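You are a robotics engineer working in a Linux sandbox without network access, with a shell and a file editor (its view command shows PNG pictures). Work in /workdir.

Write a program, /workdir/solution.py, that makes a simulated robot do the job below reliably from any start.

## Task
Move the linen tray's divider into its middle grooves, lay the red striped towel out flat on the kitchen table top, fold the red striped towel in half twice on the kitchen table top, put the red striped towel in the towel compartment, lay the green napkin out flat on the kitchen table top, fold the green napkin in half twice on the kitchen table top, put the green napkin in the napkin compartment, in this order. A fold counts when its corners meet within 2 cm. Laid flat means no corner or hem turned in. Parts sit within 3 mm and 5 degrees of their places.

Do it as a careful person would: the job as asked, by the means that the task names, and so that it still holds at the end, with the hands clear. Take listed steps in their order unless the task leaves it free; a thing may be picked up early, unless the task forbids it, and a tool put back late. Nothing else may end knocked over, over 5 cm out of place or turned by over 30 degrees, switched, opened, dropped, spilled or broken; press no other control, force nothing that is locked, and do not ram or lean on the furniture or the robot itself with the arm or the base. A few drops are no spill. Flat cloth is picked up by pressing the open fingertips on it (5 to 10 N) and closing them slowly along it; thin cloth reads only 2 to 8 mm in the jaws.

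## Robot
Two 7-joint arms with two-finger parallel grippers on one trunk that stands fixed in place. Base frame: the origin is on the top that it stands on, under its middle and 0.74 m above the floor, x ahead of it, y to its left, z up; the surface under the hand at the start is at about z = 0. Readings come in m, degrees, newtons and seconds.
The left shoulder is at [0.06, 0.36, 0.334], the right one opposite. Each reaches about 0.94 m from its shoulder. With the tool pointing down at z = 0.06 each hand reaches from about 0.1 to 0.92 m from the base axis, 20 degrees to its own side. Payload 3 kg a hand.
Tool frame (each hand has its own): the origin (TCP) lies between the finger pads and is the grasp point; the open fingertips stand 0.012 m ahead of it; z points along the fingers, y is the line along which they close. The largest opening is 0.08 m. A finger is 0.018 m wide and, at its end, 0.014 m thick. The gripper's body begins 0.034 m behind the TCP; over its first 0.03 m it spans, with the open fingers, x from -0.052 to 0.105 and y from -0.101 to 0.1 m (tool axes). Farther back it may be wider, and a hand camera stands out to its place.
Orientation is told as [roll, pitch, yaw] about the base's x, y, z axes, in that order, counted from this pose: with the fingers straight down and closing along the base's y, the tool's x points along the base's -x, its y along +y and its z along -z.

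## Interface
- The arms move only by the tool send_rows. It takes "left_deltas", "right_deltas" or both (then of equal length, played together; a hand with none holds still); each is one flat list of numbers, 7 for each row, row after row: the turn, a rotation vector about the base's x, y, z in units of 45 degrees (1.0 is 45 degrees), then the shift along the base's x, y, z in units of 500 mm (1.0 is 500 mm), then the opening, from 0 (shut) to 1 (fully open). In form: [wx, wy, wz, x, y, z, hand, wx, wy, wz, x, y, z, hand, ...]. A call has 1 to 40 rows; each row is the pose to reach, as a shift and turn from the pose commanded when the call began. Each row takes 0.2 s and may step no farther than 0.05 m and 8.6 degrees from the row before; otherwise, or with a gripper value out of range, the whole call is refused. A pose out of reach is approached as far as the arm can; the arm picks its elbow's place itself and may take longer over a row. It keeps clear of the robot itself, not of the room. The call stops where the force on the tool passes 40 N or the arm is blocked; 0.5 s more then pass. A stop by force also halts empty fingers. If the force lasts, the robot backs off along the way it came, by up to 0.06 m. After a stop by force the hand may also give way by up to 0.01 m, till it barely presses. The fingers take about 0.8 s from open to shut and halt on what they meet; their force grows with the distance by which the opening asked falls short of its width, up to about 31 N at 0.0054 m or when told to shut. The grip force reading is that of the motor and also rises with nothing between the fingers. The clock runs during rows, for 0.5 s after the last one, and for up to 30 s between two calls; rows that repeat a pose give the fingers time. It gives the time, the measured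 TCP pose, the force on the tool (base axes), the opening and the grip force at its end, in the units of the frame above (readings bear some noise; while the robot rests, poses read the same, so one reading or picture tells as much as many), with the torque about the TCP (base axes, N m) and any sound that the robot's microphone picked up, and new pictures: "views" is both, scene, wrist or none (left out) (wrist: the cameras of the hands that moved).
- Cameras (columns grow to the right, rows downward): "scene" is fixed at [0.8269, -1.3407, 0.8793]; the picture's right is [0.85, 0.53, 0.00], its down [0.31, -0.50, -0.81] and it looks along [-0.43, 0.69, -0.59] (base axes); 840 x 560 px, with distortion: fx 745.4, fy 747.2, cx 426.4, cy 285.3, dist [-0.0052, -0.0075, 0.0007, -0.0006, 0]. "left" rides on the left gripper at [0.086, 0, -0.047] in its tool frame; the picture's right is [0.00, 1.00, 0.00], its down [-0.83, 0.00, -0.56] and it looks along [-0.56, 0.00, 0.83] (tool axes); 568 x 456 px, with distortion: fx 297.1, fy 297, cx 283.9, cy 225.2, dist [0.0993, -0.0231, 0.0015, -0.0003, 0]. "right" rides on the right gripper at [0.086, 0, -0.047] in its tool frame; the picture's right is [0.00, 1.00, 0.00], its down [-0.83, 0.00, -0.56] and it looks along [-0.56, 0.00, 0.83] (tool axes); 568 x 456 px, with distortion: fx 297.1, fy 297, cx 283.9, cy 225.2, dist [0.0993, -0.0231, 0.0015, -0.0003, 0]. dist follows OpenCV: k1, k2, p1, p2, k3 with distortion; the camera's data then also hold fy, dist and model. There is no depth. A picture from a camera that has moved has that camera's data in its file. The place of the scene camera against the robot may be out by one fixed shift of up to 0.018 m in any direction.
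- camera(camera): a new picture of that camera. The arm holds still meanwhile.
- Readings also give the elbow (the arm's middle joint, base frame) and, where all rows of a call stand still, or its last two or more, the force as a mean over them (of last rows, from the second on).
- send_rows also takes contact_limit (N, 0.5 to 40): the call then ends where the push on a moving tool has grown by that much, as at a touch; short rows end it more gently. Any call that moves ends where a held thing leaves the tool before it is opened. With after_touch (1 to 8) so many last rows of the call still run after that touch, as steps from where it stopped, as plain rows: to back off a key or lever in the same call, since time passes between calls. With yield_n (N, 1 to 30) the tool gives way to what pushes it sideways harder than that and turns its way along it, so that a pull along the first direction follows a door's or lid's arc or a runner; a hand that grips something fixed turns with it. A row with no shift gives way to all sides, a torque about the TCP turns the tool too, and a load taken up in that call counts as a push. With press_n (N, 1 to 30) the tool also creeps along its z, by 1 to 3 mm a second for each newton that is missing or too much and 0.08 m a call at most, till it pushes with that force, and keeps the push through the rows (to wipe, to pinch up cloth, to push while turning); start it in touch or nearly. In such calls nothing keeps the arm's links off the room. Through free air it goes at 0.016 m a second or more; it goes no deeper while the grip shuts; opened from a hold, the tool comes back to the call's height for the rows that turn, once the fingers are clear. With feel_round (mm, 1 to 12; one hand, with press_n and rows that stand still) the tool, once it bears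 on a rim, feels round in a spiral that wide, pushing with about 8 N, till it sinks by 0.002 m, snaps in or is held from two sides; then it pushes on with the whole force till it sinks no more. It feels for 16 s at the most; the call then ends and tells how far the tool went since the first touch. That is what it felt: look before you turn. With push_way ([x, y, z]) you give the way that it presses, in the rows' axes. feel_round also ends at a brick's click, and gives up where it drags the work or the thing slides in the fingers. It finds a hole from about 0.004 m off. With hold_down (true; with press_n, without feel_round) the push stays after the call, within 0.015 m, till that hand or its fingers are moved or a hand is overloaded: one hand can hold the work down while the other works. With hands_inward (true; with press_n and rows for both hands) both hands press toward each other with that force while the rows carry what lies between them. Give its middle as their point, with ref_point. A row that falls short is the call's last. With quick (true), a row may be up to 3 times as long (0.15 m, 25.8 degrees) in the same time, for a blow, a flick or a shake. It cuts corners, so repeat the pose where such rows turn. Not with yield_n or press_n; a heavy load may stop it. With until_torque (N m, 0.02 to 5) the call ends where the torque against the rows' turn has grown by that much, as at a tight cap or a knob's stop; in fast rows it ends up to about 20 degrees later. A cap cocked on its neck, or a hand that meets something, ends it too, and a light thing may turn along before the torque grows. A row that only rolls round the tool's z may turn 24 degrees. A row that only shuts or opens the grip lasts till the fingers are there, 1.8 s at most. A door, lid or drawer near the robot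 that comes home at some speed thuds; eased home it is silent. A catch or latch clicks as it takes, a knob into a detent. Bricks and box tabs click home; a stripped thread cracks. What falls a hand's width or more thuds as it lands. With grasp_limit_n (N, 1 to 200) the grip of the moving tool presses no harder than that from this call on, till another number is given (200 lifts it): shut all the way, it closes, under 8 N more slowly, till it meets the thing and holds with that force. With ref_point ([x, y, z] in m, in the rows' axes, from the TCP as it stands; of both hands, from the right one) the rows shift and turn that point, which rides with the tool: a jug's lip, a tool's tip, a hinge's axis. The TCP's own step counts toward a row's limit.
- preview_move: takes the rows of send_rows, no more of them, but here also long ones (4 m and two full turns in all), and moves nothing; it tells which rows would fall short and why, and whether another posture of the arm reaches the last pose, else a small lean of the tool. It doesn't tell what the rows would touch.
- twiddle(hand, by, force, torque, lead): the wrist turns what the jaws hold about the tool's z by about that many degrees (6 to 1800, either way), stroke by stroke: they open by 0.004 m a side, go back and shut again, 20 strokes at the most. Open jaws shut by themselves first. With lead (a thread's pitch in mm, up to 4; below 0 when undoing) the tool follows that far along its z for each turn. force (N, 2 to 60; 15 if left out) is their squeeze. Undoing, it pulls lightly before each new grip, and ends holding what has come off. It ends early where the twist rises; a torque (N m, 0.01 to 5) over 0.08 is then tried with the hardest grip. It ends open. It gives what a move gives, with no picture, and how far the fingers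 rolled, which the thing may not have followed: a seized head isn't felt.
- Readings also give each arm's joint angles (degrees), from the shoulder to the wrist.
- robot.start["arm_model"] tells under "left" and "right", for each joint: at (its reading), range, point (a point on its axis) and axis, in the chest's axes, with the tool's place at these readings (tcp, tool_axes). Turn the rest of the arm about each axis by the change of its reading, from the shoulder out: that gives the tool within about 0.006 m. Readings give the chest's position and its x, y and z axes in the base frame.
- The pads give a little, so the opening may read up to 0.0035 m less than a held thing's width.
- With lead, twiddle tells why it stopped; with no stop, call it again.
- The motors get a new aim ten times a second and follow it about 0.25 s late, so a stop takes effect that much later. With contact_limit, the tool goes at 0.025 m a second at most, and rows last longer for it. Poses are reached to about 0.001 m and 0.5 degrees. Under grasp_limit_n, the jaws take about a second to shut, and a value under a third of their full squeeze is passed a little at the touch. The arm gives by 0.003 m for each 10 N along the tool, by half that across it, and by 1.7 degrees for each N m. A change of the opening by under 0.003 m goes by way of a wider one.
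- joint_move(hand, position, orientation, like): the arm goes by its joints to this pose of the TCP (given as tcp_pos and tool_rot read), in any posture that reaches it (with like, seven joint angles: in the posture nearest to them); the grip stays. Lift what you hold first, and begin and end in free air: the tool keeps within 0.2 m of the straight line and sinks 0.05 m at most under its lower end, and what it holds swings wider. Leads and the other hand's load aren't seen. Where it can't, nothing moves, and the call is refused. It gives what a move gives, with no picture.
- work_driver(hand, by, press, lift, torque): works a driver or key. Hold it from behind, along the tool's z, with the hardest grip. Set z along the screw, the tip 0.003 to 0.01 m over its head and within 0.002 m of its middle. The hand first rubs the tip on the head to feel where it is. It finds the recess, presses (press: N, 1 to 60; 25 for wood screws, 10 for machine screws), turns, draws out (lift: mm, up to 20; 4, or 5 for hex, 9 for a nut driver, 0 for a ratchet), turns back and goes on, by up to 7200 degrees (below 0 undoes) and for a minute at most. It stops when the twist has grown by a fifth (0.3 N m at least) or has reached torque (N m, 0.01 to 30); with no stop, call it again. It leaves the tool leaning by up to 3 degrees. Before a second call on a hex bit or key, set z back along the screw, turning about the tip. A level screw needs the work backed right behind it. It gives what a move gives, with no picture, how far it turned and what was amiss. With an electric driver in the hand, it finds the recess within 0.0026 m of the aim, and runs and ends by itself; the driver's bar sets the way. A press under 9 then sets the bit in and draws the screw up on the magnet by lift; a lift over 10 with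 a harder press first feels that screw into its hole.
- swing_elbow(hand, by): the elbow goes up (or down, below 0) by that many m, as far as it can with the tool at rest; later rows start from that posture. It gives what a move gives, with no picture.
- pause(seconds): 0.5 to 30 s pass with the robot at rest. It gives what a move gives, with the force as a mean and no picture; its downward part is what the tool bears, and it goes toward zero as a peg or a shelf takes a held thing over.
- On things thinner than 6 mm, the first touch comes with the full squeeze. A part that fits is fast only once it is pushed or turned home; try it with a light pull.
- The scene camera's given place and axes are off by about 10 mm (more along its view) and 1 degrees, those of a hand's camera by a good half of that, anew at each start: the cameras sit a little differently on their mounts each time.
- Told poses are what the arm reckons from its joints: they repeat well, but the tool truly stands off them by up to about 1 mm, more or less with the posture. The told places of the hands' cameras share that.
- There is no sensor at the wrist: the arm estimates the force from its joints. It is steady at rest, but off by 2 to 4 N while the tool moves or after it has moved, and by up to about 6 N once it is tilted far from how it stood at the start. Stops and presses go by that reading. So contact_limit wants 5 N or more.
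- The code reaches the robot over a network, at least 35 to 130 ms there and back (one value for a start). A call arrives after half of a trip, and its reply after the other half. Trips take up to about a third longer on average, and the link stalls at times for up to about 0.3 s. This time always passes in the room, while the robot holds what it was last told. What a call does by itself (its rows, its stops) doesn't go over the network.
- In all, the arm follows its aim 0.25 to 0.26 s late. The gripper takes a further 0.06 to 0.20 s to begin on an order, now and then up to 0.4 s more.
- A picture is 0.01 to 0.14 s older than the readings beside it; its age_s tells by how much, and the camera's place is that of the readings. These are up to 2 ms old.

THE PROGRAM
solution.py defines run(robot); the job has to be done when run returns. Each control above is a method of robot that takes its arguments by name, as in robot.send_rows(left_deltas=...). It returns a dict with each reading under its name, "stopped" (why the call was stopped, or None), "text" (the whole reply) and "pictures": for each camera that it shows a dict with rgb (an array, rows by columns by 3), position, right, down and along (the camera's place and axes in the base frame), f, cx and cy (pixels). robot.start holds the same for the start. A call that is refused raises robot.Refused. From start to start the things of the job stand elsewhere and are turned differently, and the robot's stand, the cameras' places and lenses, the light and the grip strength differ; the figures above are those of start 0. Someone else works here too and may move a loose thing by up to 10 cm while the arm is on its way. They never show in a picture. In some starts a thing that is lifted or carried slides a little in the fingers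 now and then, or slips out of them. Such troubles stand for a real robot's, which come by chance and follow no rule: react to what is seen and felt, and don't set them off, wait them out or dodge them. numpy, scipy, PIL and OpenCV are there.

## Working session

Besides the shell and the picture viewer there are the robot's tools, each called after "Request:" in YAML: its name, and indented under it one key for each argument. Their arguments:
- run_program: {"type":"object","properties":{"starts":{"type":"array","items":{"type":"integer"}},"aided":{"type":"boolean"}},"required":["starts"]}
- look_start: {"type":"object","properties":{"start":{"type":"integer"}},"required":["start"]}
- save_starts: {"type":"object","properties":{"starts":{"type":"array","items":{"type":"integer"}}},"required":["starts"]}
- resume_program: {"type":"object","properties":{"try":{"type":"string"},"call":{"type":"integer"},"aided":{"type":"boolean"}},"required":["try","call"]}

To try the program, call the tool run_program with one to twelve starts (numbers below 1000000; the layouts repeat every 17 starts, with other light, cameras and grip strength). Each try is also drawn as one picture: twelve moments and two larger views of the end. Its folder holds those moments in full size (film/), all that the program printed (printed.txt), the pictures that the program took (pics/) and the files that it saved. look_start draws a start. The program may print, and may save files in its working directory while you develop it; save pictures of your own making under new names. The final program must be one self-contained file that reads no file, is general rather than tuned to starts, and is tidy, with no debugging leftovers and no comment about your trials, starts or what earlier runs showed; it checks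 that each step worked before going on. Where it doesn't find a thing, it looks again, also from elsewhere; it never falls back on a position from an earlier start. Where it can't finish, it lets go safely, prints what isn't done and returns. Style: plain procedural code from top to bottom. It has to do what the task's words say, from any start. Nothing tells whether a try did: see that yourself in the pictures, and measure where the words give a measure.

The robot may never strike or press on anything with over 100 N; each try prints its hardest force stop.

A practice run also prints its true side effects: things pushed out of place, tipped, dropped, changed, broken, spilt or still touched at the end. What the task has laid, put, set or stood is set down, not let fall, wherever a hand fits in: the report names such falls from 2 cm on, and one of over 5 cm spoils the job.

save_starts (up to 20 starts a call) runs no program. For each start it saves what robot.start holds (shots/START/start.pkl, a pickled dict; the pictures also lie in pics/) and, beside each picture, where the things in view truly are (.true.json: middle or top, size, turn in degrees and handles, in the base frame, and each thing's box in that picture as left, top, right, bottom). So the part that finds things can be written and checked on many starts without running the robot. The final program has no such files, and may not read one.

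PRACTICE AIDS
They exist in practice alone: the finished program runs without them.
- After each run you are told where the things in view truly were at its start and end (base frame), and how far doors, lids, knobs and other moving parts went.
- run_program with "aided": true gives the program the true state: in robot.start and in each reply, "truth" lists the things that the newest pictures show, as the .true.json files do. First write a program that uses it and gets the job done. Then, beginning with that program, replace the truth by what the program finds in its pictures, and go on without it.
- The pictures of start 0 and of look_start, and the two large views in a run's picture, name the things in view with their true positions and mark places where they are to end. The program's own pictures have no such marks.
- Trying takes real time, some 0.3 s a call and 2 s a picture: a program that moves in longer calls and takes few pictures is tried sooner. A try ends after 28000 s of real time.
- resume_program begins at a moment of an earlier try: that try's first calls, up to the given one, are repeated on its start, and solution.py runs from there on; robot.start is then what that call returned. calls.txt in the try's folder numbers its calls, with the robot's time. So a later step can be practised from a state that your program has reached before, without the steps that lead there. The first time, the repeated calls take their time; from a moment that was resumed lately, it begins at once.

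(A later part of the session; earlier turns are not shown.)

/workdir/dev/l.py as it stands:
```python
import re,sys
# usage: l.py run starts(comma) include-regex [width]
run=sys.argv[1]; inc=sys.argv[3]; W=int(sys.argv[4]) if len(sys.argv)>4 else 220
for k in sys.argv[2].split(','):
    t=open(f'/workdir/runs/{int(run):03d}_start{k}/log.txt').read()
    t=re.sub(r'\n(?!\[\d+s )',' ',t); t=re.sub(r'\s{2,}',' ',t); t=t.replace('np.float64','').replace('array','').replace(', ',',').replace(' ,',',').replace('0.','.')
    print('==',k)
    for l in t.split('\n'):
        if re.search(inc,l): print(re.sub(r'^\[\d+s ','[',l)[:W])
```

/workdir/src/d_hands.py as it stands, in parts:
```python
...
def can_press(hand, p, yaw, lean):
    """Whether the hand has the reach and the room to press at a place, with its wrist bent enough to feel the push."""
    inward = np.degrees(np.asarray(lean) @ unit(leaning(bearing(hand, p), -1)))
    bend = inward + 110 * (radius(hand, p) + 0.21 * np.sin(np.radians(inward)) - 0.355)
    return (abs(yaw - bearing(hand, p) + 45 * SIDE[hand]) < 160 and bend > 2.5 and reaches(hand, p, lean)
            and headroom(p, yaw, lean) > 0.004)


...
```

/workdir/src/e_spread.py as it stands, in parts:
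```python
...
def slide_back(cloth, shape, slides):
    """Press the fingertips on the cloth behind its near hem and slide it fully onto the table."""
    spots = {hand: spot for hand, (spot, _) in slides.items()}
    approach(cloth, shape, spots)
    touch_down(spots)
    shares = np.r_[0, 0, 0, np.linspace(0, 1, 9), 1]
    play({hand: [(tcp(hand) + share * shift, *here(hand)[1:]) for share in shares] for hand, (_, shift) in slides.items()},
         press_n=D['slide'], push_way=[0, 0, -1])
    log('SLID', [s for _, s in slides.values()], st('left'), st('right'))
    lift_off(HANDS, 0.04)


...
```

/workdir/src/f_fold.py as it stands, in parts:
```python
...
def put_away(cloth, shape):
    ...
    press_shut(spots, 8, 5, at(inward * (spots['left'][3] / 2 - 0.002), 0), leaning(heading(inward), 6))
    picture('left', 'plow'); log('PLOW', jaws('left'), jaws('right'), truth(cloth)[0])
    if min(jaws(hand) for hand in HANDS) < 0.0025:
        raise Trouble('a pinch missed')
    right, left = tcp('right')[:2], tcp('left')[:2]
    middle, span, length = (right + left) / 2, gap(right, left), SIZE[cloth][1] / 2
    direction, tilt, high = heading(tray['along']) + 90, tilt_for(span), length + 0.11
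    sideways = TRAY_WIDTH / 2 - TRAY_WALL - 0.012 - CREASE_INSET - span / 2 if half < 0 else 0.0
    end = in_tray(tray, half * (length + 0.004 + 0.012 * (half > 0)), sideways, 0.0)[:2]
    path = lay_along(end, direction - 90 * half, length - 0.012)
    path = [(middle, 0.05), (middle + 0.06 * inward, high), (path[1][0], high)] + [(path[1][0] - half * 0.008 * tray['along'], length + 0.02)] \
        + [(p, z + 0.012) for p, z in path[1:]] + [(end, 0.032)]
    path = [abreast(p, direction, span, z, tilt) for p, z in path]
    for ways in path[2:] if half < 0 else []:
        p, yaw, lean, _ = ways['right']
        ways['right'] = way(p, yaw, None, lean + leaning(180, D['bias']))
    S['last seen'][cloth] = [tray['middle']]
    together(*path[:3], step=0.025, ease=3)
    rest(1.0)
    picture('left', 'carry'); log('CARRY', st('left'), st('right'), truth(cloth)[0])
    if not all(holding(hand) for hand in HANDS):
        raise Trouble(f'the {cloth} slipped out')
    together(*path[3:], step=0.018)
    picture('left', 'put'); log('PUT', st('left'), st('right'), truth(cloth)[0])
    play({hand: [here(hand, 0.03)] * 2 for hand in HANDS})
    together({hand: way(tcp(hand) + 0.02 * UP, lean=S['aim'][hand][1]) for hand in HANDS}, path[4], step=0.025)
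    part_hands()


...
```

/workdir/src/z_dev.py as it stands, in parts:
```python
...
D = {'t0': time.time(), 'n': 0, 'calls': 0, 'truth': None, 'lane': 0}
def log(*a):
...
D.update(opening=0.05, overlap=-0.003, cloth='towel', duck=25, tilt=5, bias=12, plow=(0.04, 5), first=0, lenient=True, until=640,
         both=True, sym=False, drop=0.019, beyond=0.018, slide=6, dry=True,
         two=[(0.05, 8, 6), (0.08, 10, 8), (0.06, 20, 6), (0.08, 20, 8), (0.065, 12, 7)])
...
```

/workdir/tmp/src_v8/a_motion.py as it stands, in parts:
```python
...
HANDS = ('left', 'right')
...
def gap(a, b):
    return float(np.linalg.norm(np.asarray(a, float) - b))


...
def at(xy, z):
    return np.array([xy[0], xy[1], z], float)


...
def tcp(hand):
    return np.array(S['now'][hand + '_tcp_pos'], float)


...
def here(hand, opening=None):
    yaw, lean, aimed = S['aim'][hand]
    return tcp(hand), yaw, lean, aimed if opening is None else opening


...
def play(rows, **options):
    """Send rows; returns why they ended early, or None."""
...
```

Request:
run_program:
  starts: [0,1,2,3,4,5,6,7,8,9,10,11]
  aided: true

```text
start 0: the program ran to its end; ended at 60 s after 30 calls; force stops 3, the hardest at 40 N; side effects: none; picture: runs/013_start0/film.png
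truly, at the start (base frame, m): tray divider middle [0.243, -0.097, 0.045], turned 90.0 degrees; red striped towel middle [0.242, -0.696, 0.016], its own corners [[0.243, -0.768, 0.003], [0.321, -0.677, 0.001], [0.282, -0.594, 0.01], [0.106, -0.653, 0.002]], 27% lying open; towel compartment top [0.457, -0.097, 0.006], turned 90.0 degrees; green napkin middle [0.517, -0.743, 0.021], its own corners [[0.494, -0.744, 0.001], [0.532, -0.615, 0.001], [0.465, -0.693, 0.001], [0.52, -0.891, 0.002]], 24% lying open; napkin compartment top [0.249, -0.097, 0.006], turned 90.0 degrees; linen tray middle [0.353, -0.097, 0.028], turned 90.0 degrees
truly, at the end (base frame, m): tray divider middle [0.243, -0.097, 0.045], turned 90.0 degrees; red striped towel middle [0.242, -0.696, 0.016], its own corners [[0.243, -0.768, 0.003], [0.321, -0.677, 0.001], [0.282, -0.594, 0.01], [0.106, -0.653, 0.002]], 27% lying open; kitchen table top top [0.198, -0.182, 0.0], turned 90.0 degrees; towel compartment top [0.457, -0.097, 0.006], turned 90.0 degrees; green napkin middle [0.517, -0.743, 0.021], its own corners [[0.494, -0.744, 0.001], [0.532, -0.615, 0.001], [0.465, -0.693, 0.001], [0.52, -0.891, 0.002]], 24% lying open; napkin compartment top [0.249, -0.097, 0.006], turned 90.0 degrees; linen tray middle [0.353, -0.097, 0.028], turned 90.0 degrees

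start 1: the program ran to its end; ended at 58 s after 30 calls; force stops 4, the hardest at 40 N; side effects: none; picture: runs/013_start1/film.png
truly, at the start (base frame, m): tray divider middle [0.243, -0.097, 0.045], turned 90.0 degrees; red striped towel middle [0.225, -0.643, 0.02], its own corners [[0.232, -0.697, 0.001], [0.302, -0.623, 0.001], [0.263, -0.549, 0.004], [0.102, -0.661, 0.001]], 26% lying open; towel compartment top [0.457, -0.097, 0.006], turned 90.0 degrees; green napkin middle [0.451, -0.733, 0.02], its own corners [[0.429, -0.718, 0.001], [0.467, -0.613, 0.001], [0.404, -0.693, 0.011], [0.468, -0.877, 0.001]], 18% lying open; napkin compartment top [0.249, -0.097, 0.006], turned 90.0 degrees; linen tray middle [0.353, -0.097, 0.028], turned 90.0 degrees
truly, at the end (base frame, m): tray divider middle [0.243, -0.097, 0.045], turned 90.0 degrees; red striped towel middle [0.225, -0.643, 0.02], its own corners [[0.232, -0.697, 0.001], [0.302, -0.623, 0.001], [0.263, -0.549, 0.004], [0.102, -0.661, 0.001]], 26% lying open; kitchen table top top [0.198, -0.182, 0.0], turned 90.0 degrees; towel compartment top [0.457, -0.097, 0.006], turned 90.0 degrees; green napkin middle [0.451, -0.733, 0.02], its own corners [[0.429, -0.718, 0.001], [0.467, -0.613, 0.001], [0.404, -0.693, 0.011], [0.468, -0.877, 0.001]], 18% lying open; napkin compartment top [0.249, -0.097, 0.006], turned 90.0 degrees; linen tray middle [0.353, -0.097, 0.028], turned 90.0 degrees

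start 2: the program ran to its end; ended at 57 s after 29 calls; force stops 0; side effects: none; picture: runs/013_start2/film.png
truly, at the start (base frame, m): tray divider middle [0.243, -0.097, 0.045], turned 90.0 degrees; red striped towel middle [0.224, -0.733, 0.021], its own corners [[0.272, -0.824, 0.003], [0.265, -0.71, 0.002], [0.262, -0.61, 0.001], [0.102, -0.802, 0.001]], 27% lying open; kitchen table top top [0.198, -0.182, 0.0], turned 90.0 degrees; towel compartment top [0.457, -0.097, 0.006], turned 90.0 degrees; green napkin middle [0.517, -0.711, 0.022], its own corners [[0.496, -0.722, 0.003], [0.533, -0.599, 0.001], [0.48, -0.676, 0.001], [0.491, -0.859, 0.002]], 24% lying open; napkin compartment top [0.249, -0.097, 0.006], turned 90.0 degrees; linen tray middle [0.353, -0.097, 0.028], turned 90.0 degrees
truly, at the end (base frame, m): tray divider middle [0.243, -0.097, 0.045], turned 90.0 degrees; red striped towel middle [0.224, -0.733, 0.021], its own corners [[0.272, -0.824, 0.003], [0.265, -0.71, 0.002], [0.262, -0.61, 0.001], [0.102, -0.802, 0.001]], 27% lying open; kitchen table top top [0.198, -0.182, 0.0], turned 90.0 degrees; towel compartment top [0.457, -0.097, 0.006], turned 90.0 degrees; green napkin middle [0.517, -0.711, 0.022], its own corners [[0.496, -0.722, 0.003], [0.533, -0.599, 0.001], [0.48, -0.676, 0.001], [0.491, -0.859, 0.002]], 24% lying open; napkin compartment top [0.249, -0.097, 0.006], turned 90.0 degrees; linen tray middle [0.353, -0.097, 0.028], turned 90.0 degrees

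start 3: the program ran to its end; ended at 55 s after 30 calls; force stops 2, the hardest at 40 N; side effects: none; picture: runs/013_start3/film.png
truly, at the start (base frame, m): tray divider middle [0.243, -0.097, 0.045], turned 90.0 degrees; red striped towel middle [0.198, -0.708, 0.018], its own corners [[0.206, -0.763, 0.001], [0.273, -0.662, 0.001], [0.196, -0.601, 0.001], [0.033, -0.769, 0.002]], 30% lying open; towel compartment top [0.457, -0.097, 0.006], turned 90.0 degrees; green napkin middle [0.507, -0.746, 0.018], its own corners [[0.48, -0.727, 0.001], [0.501, -0.607, 0.001], [0.464, -0.699, 0.024], [0.555, -0.888, 0.003]], 21% lying open; napkin compartment top [0.249, -0.097, 0.006], turned 90.0 degrees; linen tray middle [0.353, -0.097, 0.028], turned 90.0 degrees
truly, at the end (base frame, m): tray divider middle [0.243, -0.097, 0.045], turned 90.0 degrees; red striped towel middle [0.198, -0.708, 0.018], its own corners [[0.206, -0.763, 0.001], [0.273, -0.662, 0.001], [0.196, -0.601, 0.001], [0.033, -0.769, 0.002]], 30% lying open; kitchen table top top [0.198, -0.182, 0.0], turned 90.0 degrees; towel compartment top [0.457, -0.097, 0.006], turned 90.0 degrees; green napkin middle [0.507, -0.746, 0.018], its own corners [[0.48, -0.727, 0.001], [0.501, -0.607, 0.001], [0.464, -0.699, 0.024], [0.555, -0.888, 0.003]], 21% lying open; napkin compartment top [0.249, -0.097, 0.006], turned 90.0 degrees; linen tray middle [0.353, -0.097, 0.028], turned 90.0 degrees

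start 4: the program ran to its end; ended at 36 s after 21 calls; force stops 1, the hardest at 40 N; side effects: none; picture: runs/013_start4/film.png
truly, at the start (base frame, m): tray divider middle [0.243, -0.097, 0.045], turned 90.0 degrees; red striped towel middle [0.161, -0.679, 0.021], its own corners [[0.186, -0.796, 0.011], [0.218, -0.662, 0.001], [0.224, -0.55, 0.001], [0.007, -0.657, 0.001]], 27% lying open; towel compartment top [0.457, -0.097, 0.006], turned 90.0 degrees; green napkin middle [0.46, -0.648, 0.025], its own corners [[0.423, -0.663, 0.001], [0.419, -0.552, 0.001], [0.415, -0.633, 0.049], [0.516, -0.65, 0.001]], 17% lying open; napkin compartment top [0.249, -0.097, 0.006], turned 90.0 degrees; linen tray middle [0.353, -0.097, 0.028], turned 90.0 degrees
truly, at the end (base frame, m): tray divider middle [0.243, -0.097, 0.045], turned 90.0 degrees; red striped towel middle [0.161, -0.679, 0.021], its own corners [[0.186, -0.796, 0.011], [0.218, -0.662, 0.001], [0.224, -0.55, 0.001], [0.007, -0.657, 0.001]], 27% lying open; kitchen table top top [0.198, -0.182, 0.0], turned 90.0 degrees; towel compartment top [0.457, -0.097, 0.006], turned 90.0 degrees; green napkin middle [0.46, -0.648, 0.025], its own corners [[0.423, -0.663, 0.001], [0.419, -0.552, 0.001], [0.415, -0.633, 0.049], [0.516, -0.65, 0.001]], 17% lying open; napkin compartment top [0.249, -0.097, 0.006], turned 90.0 degrees; linen tray middle [0.353, -0.097, 0.028], turned 90.0 degrees

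start 5: the program ran to its end; ended at 41 s after 21 calls; force stops 1, the hardest at 40 N; side effects: none; picture: runs/013_start5/film.png
truly, at the start (base frame, m): tray divider middle [0.243, -0.097, 0.045], turned 90.0 degrees; red striped towel middle [0.226, -0.686, 0.02], its own corners [[0.218, -0.763, 0.001], [0.294, -0.673, 0.002], [0.276, -0.601, 0.001], [0.064, -0.698, 0.001]], 28% lying open; green napkin middle [0.497, -0.721, 0.023], its own corners [[0.471, -0.701, 0.001], [0.52, -0.604, 0.001], [0.446, -0.659, 0.001], [0.486, -0.852, 0.001]], 20% lying open; linen tray middle [0.353, -0.097, 0.028], turned 90.0 degrees
truly, at the end (base frame, m): tray divider middle [0.243, -0.097, 0.045], turned 90.0 degrees; red striped towel middle [0.226, -0.686, 0.02], its own corners [[0.218, -0.763, 0.001], [0.294, -0.673, 0.002], [0.276, -0.601, 0.001], [0.064, -0.698, 0.001]], 28% lying open; kitchen table top top [0.198, -0.182, 0.0], turned 90.0 degrees; towel compartment top [0.457, -0.097, 0.006], turned 90.0 degrees; green napkin middle [0.497, -0.721, 0.023], its own corners [[0.471, -0.701, 0.001], [0.52, -0.604, 0.001], [0.446, -0.659, 0.001], [0.486, -0.852, 0.001]], 20% lying open; napkin compartment top [0.249, -0.097, 0.006], turned 90.0 degrees; linen tray middle [0.353, -0.097, 0.028], turned 90.0 degrees

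start 6: the program ran to its end; ended at 58 s after 29 calls; force stops 4, the hardest at 40 N; side effects: none; picture: runs/013_start6/film.png
truly, at the start (base frame, m): tray divider middle [0.243, -0.097, 0.045], turned 90.0 degrees; red striped towel middle [0.222, -0.716, 0.016], its own corners [[0.248, -0.799, 0.001], [0.307, -0.679, 0.001], [0.227, -0.609, 0.007], [0.049, -0.738, 0.003]], 30% lying open; towel compartment top [0.457, -0.097, 0.006], turned 90.0 degrees; green napkin middle [0.451, -0.733, 0.02], its own corners [[0.429, -0.718, 0.001], [0.467, -0.613, 0.001], [0.404, -0.693, 0.011], [0.468, -0.877, 0.001]], 18% lying open; napkin compartment top [0.249, -0.097, 0.006], turned 90.0 degrees; linen tray middle [0.353, -0.097, 0.028], turned 90.0 degrees
truly, at the end (base frame, m): tray divider middle [0.243, -0.097, 0.045], turned 90.0 degrees; red striped towel middle [0.222, -0.716, 0.016], its own corners [[0.248, -0.799, 0.001], [0.307, -0.679, 0.001], [0.227, -0.609, 0.007], [0.049, -0.738, 0.003]], 30% lying open; kitchen table top top [0.198, -0.182, 0.0], turned 90.0 degrees; towel compartment top [0.457, -0.097, 0.006], turned 90.0 degrees; green napkin middle [0.451, -0.733, 0.02], its own corners [[0.429, -0.718, 0.001], [0.467, -0.613, 0.001], [0.404, -0.693, 0.011], [0.468, -0.877, 0.001]], 18% lying open; napkin compartment top [0.249, -0.097, 0.006], turned 90.0 degrees; linen tray middle [0.353, -0.097, 0.028], turned 90.0 degrees

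start 7: the program ran to its end; ended at 57 s after 29 calls; force stops 3, the hardest at 40 N; side effects: none; picture: runs/013_start7/film.png
truly, at the start (base frame, m): tray divider middle [0.243, -0.097, 0.045], turned 90.0 degrees; red striped towel middle [0.181, -0.701, 0.018], its own corners [[0.2, -0.785, 0.004], [0.24, -0.661, 0.001], [0.173, -0.59, 0.003], [0.014, -0.75, 0.001]], 30% lying open; towel compartment top [0.457, -0.097, 0.006], turned 90.0 degrees; green napkin middle [0.481, -0.708, 0.024], its own corners [[0.439, -0.716, 0.001], [0.438, -0.601, 0.001], [0.449, -0.694, 0.057], [0.508, -0.817, 0.001]], 17% lying open; napkin compartment top [0.249, -0.097, 0.006], turned 90.0 degrees; linen tray middle [0.353, -0.097, 0.028], turned 90.0 degrees
truly, at the end (base frame, m): tray divider middle [0.243, -0.097, 0.045], turned 90.0 degrees; red striped towel middle [0.181, -0.701, 0.018], its own corners [[0.2, -0.785, 0.004], [0.24, -0.661, 0.001], [0.173, -0.59, 0.003], [0.014, -0.75, 0.001]], 30% lying open; kitchen table top top [0.198, -0.182, 0.0], turned 90.0 degrees; towel compartment top [0.457, -0.097, 0.006], turned 90.0 degrees; green napkin middle [0.481, -0.708, 0.024], its own corners [[0.439, -0.716, 0.001], [0.438, -0.601, 0.001], [0.449, -0.694, 0.057], [0.508, -0.817, 0.001]], 17% lying open; napkin compartment top [0.249, -0.097, 0.006], turned 90.0 degrees; linen tray middle [0.353, -0.097, 0.028], turned 90.0 degrees

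start 8: the program ran to its end; ended at 64 s after 34 calls; force stops 5, the hardest at 40 N; side effects: none; picture: runs/013_start8/film.png
truly, at the start (base frame, m): tray divider middle [0.243, -0.097, 0.045], turned 90.0 degrees; red striped towel middle [0.178, -0.674, 0.016], its own corners [[0.197, -0.75, 0.001], [0.277, -0.643, 0.001], [0.192, -0.558, 0.015], [0.015, -0.692, 0.001]], 32% lying open; towel compartment top [0.457, -0.097, 0.006], turned 90.0 degrees; green napkin middle [0.502, -0.695, 0.024], its own corners [[0.468, -0.682, 0.001], [0.519, -0.575, 0.001], [0.452, -0.665, 0.035], [0.508, -0.843, 0.001]], 19% lying open; napkin compartment top [0.249, -0.097, 0.006], turned 90.0 degrees; linen tray middle [0.353, -0.097, 0.028], turned 90.0 degrees
truly, at the end (base frame, m): tray divider middle [0.243, -0.097, 0.045], turned 90.0 degrees; red striped towel middle [0.178, -0.674, 0.016], its own corners [[0.197, -0.75, 0.001], [0.277, -0.643, 0.001], [0.192, -0.558, 0.015], [0.015, -0.692, 0.001]], 32% lying open; kitchen table top top [0.198, -0.182, 0.0], turned 90.0 degrees; towel compartment top [0.457, -0.097, 0.006], turned 90.0 degrees; green napkin middle [0.502, -0.695, 0.024], its own corners [[0.468, -0.682, 0.001], [0.519, -0.575, 0.001], [0.452, -0.665, 0.035], [0.508, -0.843, 0.001]], 19% lying open; napkin compartment top [0.249, -0.097, 0.006], turned 90.0 degrees; linen tray middle [0.353, -0.097, 0.028], turned 90.0 degrees

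start 9: the program ran to its end; ended at 24 s after 14 calls; force stops 0; side effects: none; picture: runs/013_start9/film.png
truly, at the start (base frame, m): tray divider middle [0.243, -0.097, 0.045], turned 90.0 degrees; red striped towel middle [0.22, -0.716, 0.021], its own corners [[0.228, -0.819, 0.008], [0.294, -0.709, 0.002], [0.269, -0.61, 0.006], [0.09, -0.738, 0.001]], 26% lying open; towel compartment top [0.457, -0.097, 0.006], turned 90.0 degrees; green napkin middle [0.486, -0.739, 0.02], its own corners [[0.449, -0.729, 0.001], [0.48, -0.606, 0.001], [0.431, -0.697, 0.022], [0.529, -0.884, 0.001]], 18% lying open; napkin compartment top [0.249, -0.097, 0.006], turned 90.0 degrees; linen tray middle [0.353, -0.097, 0.028], turned 90.0 degrees
truly, at the end (base frame, m): tray divider middle [0.243, -0.097, 0.045], turned 90.0 degrees; red striped towel middle [0.22, -0.716, 0.021], its own corners [[0.228, -0.819, 0.008], [0.294, -0.709, 0.002], [0.269, -0.61, 0.006], [0.09, -0.738, 0.001]], 26% lying open; kitchen table top top [0.198, -0.182, 0.0], turned 90.0 degrees; towel compartment top [0.457, -0.097, 0.006], turned 90.0 degrees; green napkin middle [0.486, -0.739, 0.02], its own corners [[0.449, -0.729, 0.001], [0.48, -0.606, 0.001], [0.431, -0.697, 0.022], [0.529, -0.884, 0.001]], 18% lying open; napkin compartment top [0.249, -0.097, 0.006], turned 90.0 degrees; linen tray middle [0.353, -0.097, 0.028], turned 90.0 degrees

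start 10: the program ran to its end; ended at 58 s after 28 calls; force stops 0; side effects: none; picture: runs/013_start10/film.png
truly, at the start (base frame, m): tray divider middle [0.243, -0.097, 0.045], turned 90.0 degrees; red striped towel middle [0.195, -0.642, 0.02], its own corners [[0.23, -0.735, 0.008], [0.247, -0.613, 0.001], [0.199, -0.528, 0.002], [0.029, -0.683, 0.002]], 30% lying open; towel compartment top [0.457, -0.097, 0.006], turned 90.0 degrees; green napkin middle [0.489, -0.682, 0.028], its own corners [[0.454, -0.665, 0.001], [0.514, -0.572, 0.001], [0.465, -0.617, 0.025], [0.543, -0.79, 0.006]], 17% lying open; napkin compartment top [0.249, -0.097, 0.006], turned 90.0 degrees; linen tray middle [0.353, -0.097, 0.028], turned 90.0 degrees
truly, at the end (base frame, m): tray divider middle [0.251, -0.098, 0.045], turned 90.0 degrees; red striped towel middle [0.195, -0.642, 0.02], its own corners [[0.23, -0.735, 0.008], [0.247, -0.613, 0.001], [0.199, -0.528, 0.002], [0.029, -0.683, 0.002]], 30% lying open; kitchen table top top [0.198, -0.182, 0.0], turned 90.0 degrees; towel compartment top [0.465, -0.097, 0.006], turned 90.0 degrees; green napkin middle [0.489, -0.682, 0.028], its own corners [[0.454, -0.665, 0.001], [0.514, -0.572, 0.001], [0.465, -0.617, 0.025], [0.543, -0.79, 0.006]], 17% lying open; napkin compartment top [0.257, -0.098, 0.006], turned 90.0 degrees; linen tray middle [0.361, -0.097, 0.028], turned 90.0 degrees

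start 11: the program ran to its end; ended at 32 s after 17 calls; force stops 0; side effects: none; picture: runs/013_start11/film.png
truly, at the start (base frame, m): tray divider middle [0.243, -0.097, 0.045], turned 90.0 degrees; red striped towel middle [0.253, -0.695, 0.019], its own corners [[0.273, -0.785, 0.011], [0.331, -0.656, 0.001], [0.264, -0.584, 0.001], [0.13, -0.721, 0.015]], 28% lying open; towel compartment top [0.457, -0.097, 0.006], turned 90.0 degrees; green napkin middle [0.451, -0.733, 0.02], its own corners [[0.429, -0.718, 0.001], [0.467, -0.613, 0.001], [0.404, -0.693, 0.011], [0.468, -0.877, 0.001]], 18% lying open; napkin compartment top [0.249, -0.097, 0.006], turned 90.0 degrees; linen tray middle [0.353, -0.097, 0.028], turned 90.0 degrees
truly, at the end (base frame, m): tray divider middle [0.243, -0.097, 0.045], turned 90.0 degrees; red striped towel middle [0.253, -0.695, 0.019], its own corners [[0.273, -0.785, 0.011], [0.331, -0.656, 0.001], [0.264, -0.584, 0.001], [0.13, -0.721, 0.015]], 28% lying open; kitchen table top top [0.198, -0.182, 0.0], turned 90.0 degrees; towel compartment top [0.457, -0.097, 0.006], turned 90.0 degrees; green napkin middle [0.451, -0.733, 0.02], its own corners [[0.429, -0.718, 0.001], [0.467, -0.613, 0.001], [0.404, -0.693, 0.011], [0.468, -0.877, 0.001]], 18% lying open; napkin compartment top [0.249, -0.097, 0.006], turned 90.0 degrees; linen tray middle [0.353, -0.097, 0.028], turned 90.0 degrees
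```

```bash
cd /workdir/dev && python3 l.py 13 0,1,2,3,4,5,6,7,8,9,10,11 '!!|Trace|SLID|DONE|PUT|laid' 340 | sed 's/the force on the tool passed its limit at 40 N (the readings are from after the/40N/; s/approached as far as the arm can//' | cut -c1-290
```

```text
== 0
[35.5 c18] !! stopped in row 4 (left hand): 40N [] R [.557,.104,.013] [0,9,90] F[0,0,3] w.042 g1 q[29,54,18,85,-28,51,-29] L [.559,.489,.013] [0,0,-89] F[1,-1,0] w.0464 g0 q[-1,31,-10,131,18,18,-117]
[37.7 c19] !! stopped in row 7 (left hand): 40N [] R [.557,.105,.013] [0,8,90] F[0,0,2] w.0143 g1 q[28,54,18,85,-28,51,-29] L [.558,.489,.012] [0,0,-89] F[-2,0,4] w.0154 g0 q[-1,32,-10,131,18,18,-117]
[4.1 c20] !! stopped in row 9 (right hand): 40N [] R [.557,.105,.013] [0,8,90] F[1,0,2] w.0 g0 q[28,54,18,86,-28,50,-29] L [.559,.49,.012] [0,0,-89] F[0,-1,0] w.0 g24 q[-1,32,-10,130,17,18,-117]
[6.4 c30] DONE 
== 1
[32.3 c18] !! stopped in row 3 (left hand): 40N [] R [.558,.185,.013] [0,0,90] F[0,0,1] w.0499 g0 q[28,64,27,72,-31,50,-27] L [.558,.466,.012] [0,0,-89] F[0,1,0] w.0504 g0 q[-3,30,-7,132,13,16,-111]
[34.1 c19] !! stopped in row 5 (left hand): 40N [] R [.559,.186,.012] [0,0,90] F[0,-1,1] w.0329 g0 q[28,64,27,72,-31,50,-27] L [.557,.466,.012] [0,0,-89] F[-1,2,0] w.0384 g0 q[-2,31,-7,132,12,17,-110]
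[35.7 c20] !! stopped in row 4 (left hand): 40N [] R [.559,.186,.012] [0,0,90] F[0,-1,2] w.0271 g0 q[28,64,27,71,-31,51,-27] L [.558,.466,.012] [0,0,-89] F[0,1,0] w.0363 g0 q[-2,31,-7,132,12,17,-111]
[37.0 c21] !! stopped in row 1 (left hand): 40N [] R [.559,.186,.012] [0,0,90] F[0,-1,0] w.0 g31 q[28,64,27,71,-31,50,-27] L [.557,.466,.012] [0,0,-89] F[0,1,0] w.0 g0 q[-2,31,-7,132,12,17,-110]
[58.1 c30] DONE 
== 2
[56.5 c29] DONE 
== 3
[3.7 c18] !! stopped in row 5 (left hand): 40N [] R [.322,.185,.012] [0,0,90] F[-2,0,3] w.0328 g0 q[38,44,25,110,-34,32,-3] L [.322,.464,.015] [0,-20,-90] F[0,-1,0] w.033 g0 q[100,-22,-135,166,9,10,-135]
[31.5 c19] !! stopped in row 2 (left hand): 40N [] R [.323,.186,.012] [0,0,90] F[-1,-1,3] w.0328 g0 q[38,44,25,110,-33,32,-3] L [.322,.464,.015] [0,-20,-90] F[0,0,1] w.0381 g0 q[100,-22,-136,166,9,10,-135]
[54.6 c30] DONE 
== 4
[3.8 c18] !! stopped in row 8 (right hand): 40N [] R [.368,.146,.014] [0,10,90] F[-1,-1,1] w.0199 g0 q[33,45,26,106,-35,46,-7] L [.369,.451,.015] [0,19,0] F[0,-2,-1] w.0499 g0 q[3,18,-15,154,1,26,-14]
[3.8 c18] SLID [[-.076,.0,.0],[-.076,.0,.0]] L [.369,.451,.015] [0,19,0] F[0,-2,-1] w.0499 g0 q[3,18,-15,154,1,26,-14] R [.368,.146,.014] [0,10,90] F[-1,-1,1] w.0199 g0 q[33,45,26,106,-35,46,-7]
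[35.5 c21] DONE 
== 5
[34.1 c18] !! stopped in row 8 (right hand): 40N [] R [.358,.222,.012] [0,0,89] F[1,0,3] w.02 g1 q[39,50,25,98,-32,38,-7] L [.361,.423,.015] [0,19,0] F[0,1,1] w.0499 g0 q[5,17,-13,157,2,24,-11]
[34.1 c18] SLID [[-.077,-.0,.0],[-.077,-.0,.0]] L [.361,.423,.015] [0,19,0] F[0,1,1] w.0499 g0 q[5,17,-13,157,2,24,-11] R [.358,.222,.012] [0,0,89] F[1,0,3] w.02 g1 q[39,50,25,98,-32,38,-7]
[4.5 c21] DONE 
== 6
[34.2 c18] !! stopped in row 4 (left hand): 40N [] R [.29,.299,.011] [0,0,0] F[1,0,-1] w.042 g0 q[51,56,23,86,-29,43,86] L [.57,.298,.013] [0,0,-179] F[0,-1,0] w.0479 g0 q[9,31,-1,131,2,17,-174]
[35.8 c19] !! stopped in row 4 (left hand): 40N [] R [.29,.3,.012] [0,0,0] F[0,0,0] w.035 g0 q[51,56,23,85,-28,44,86] L [.571,.299,.012] [0,0,-179] F[0,-1,2] w.0398 g0 q[8,31,-1,131,2,17,-175]
[37.2 c20] !! stopped in row 3 (left hand): 40N [] R [.29,.302,.011] [0,0,0] F[0,0,0] w.0353 g0 q[51,56,23,85,-28,44,86] L [.571,.298,.012] [0,0,-179] F[0,-1,0] w.0398 g0 q[8,31,-1,131,2,17,-174]
[38.2 c21] !! stopped in row 1 (left hand): 40N [] R [.29,.301,.011] [0,0,0] F[0,0,-1] w.0 g26 q[51,56,23,85,-28,44,86] L [.571,.298,.012] [0,0,-179] F[0,0,4] w.0174 g0 q[8,31,-1,131,2,17,-174]
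[48.5 c24] FOLD laid L [.58,.359,.021] [0,0,-180] F[0,-1,0] w.0 g26 q[0,30,0,131,0,18,-180] R [.299,.358,.02] [0,0,0] F[0,0,-2] w.0 g27 q[58,65,19,65,-22,53,81]
[58.3 c29] DONE 
== 7
[34.2 c18] !! stopped in row 6 (right hand): 40N [] R [.28,.325,.012] [0,0,0] F[-1,0,1] w.0244 g0 q[53,59,23,79,-28,46,86] L [.572,.324,.012] [0,0,179] F[0,0,0] w.0246 g0 q[7,31,-2,131,4,17,-179]
[35.4 c19] !! stopped in row 4 (right hand): 40N [] R [.28,.325,.012] [0,0,0] F[0,-1,1] w.0204 g0 q[53,59,23,79,-28,46,86] L [.572,.324,.012] [0,0,179] F[0,0,1] w.0204 g0 q[6,31,-2,131,4,17,-179]
[37.3 c20] !! stopped in row 5 (left hand): 40N [] R [.281,.326,.012] [0,0,0] F[0,-3,2] w.013 g0 q[53,59,23,79,-28,47,86] L [.573,.323,.013] [0,0,179] F[0,0,0] w.0134 g0 q[6,31,-2,131,3,17,-179]
[47.6 c24] FOLD laid L [.579,.306,.02] [0,0,179] F[0,0,0] w.0 g29 q[5,30,0,130,0,18,-173] R [.288,.306,.02] [0,0,0] F[-1,0,1] w.0 g31 q[55,54,19,85,-22,43,83]
[57.3 c29] DONE 
== 8
[32.9 c18] !! stopped in row 8 (right hand): 40N [] R [.441,.161,.012] [0,-1,90] F[-2,-3,2] w.0077 g0 q[26,50,28,101,-35,36,-14]
[35.0 c19] !! stopped in row 6 (right hand): 40N [] R [.441,.162,.012] [0,-1,90] F[-1,0,3] w.0038 g0 q[27,50,27,101,-35,36,-14]
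[42.4 c23] !! stopped in row 6 (left hand): 40N [] L [.442,.344,.013] [0,-1,-90] F[1,-2,2] w.0311 g0 q[12,21,-3,154,32,4,-113]
[44.2 c24] !! stopped in row 6 (left hand): 40N [] L [.442,.344,.012] [0,-1,-90] F[3,1,2] w.0206 g0 q[13,21,-4,154,32,4,-113]
[46.6 c25] !! stopped in row 9 (left hand): 40N [] L [.441,.343,.013] [0,-1,-90] F[0,-1,2] w.0 g0 q[13,21,-4,154,32,5,-113]
[55.2 c29] FOLD laid L [.566,.342,.024] [0,-1,-89] F[0,0,0] w.0 g0 q[19,29,-13,132,25,19,-107] R [.566,.162,.024] [0,-1,90] F[-2,0,1] w.0 g27 q[25,59,26,78,-28,47,-30]
[63.9 c34] DONE 
== 9
[23.6 c14] Traceback (most recent call last): File "solution.py",line 1553,in run if D['dry']: return dev_dry() ~~~~~~~^^ File "solution.py",line 1627,in dev_dry if part == 4: fold(cloth,dev_rect(.596 - W,.596,.146,.146 + L / 2),1) ~~~~^^^^^^^^^^^^^^^^^^^^^^^^^^^^^^^^^^^^^^^^^^^^^^^^^^^^^^
== 10
[49.4 c23] PUT L [.525,-.007,.031] [0,-1,-90] F[1,0,1] w.0 g25 q[21,37,15,116,-17,27,-40] R [.524,-.189,.031] [0,0,89] F[0,0,0] w.0 g22 q[-10,30,25,134,-34,20,-45] [[.23,-.735,.008],[.247,-.613,.001],[.199,-.528,.002],[.029,-.683,.002]]
[57.8 c28] DONE 
== 11
[32.1 c17] Traceback (most recent call last): File "solution.py",line 1553,in run if D['dry']: return dev_dry() ~~~~~~~^^ File "solution.py",line 1631,in dev_dry else: hang_up('left',cloth) ~~~~~~~^^^^^^^^^^^^^^^ File "solution.py",line 1064,in hang_up lowest = hanging_end(picture(other,'r
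```

```bash
cd /workdir && cat > dev/ed.py <<'E'
class F:
    def __init__(s,name): s.p='/workdir/src/'+name; s.t=open(s.p).read()
    def sub(s,a,b):
        assert s.t.count(a)==1,(s.t.count(a),a)
        s.t=s.t.replace(a,b); return s
    def span(s,a,b,new):
        i=s.t.index(a); j=s.t.index(b,i) if b else len(s.t)
        s.t=s.t[:i]+new+s.t[j:]; return s
    def __enter__(s): return s
    def __exit__(s,e,*a):
        if e is None: open(s.p,'w').write(s.t)
E
cd dev && python3 - <<'E'
from ed import F
with F('d_hands.py') as f:
    f.sub("bend > 2.5","bend > 0")
with F('e_spread.py') as f:
    f.span("    shares = np.r_[0, 0, 0, np.linspace(0, 1, 9), 1]","    log('SLID'","""    goals = {hand: tcp(hand) + shift for hand, (_, shift) in slides.items()}
    for _ in range(4):
        rows = int(max(gap(tcp(hand)[:2], goals[hand][:2]) for hand in HANDS) / 0.01) + 2
        shares = np.r_[0, 0, np.linspace(0, 1, rows), 1]
        sliding = {hand: [(tcp(hand) + share * at(goals[hand] - tcp(hand), 0), *here(hand)[1:]) for share in shares] for hand in HANDS}
        if not play(sliding, press_n=D['slide'], push_way=[0, 0, -1]):
            break
""")
with F('f_fold.py') as f:
    f.sub("half * (length + 0.004 + 0.012 * (half > 0))","half * 0.163")
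    f.sub("here(hand, 0.03)] * 2","here(hand, 0.018)] * 2")
with F('z_dev.py') as f:
    f.sub("dry=True","dry=False")
E
cd .. && ./build.sh
```

```text
1636 solution.py
```

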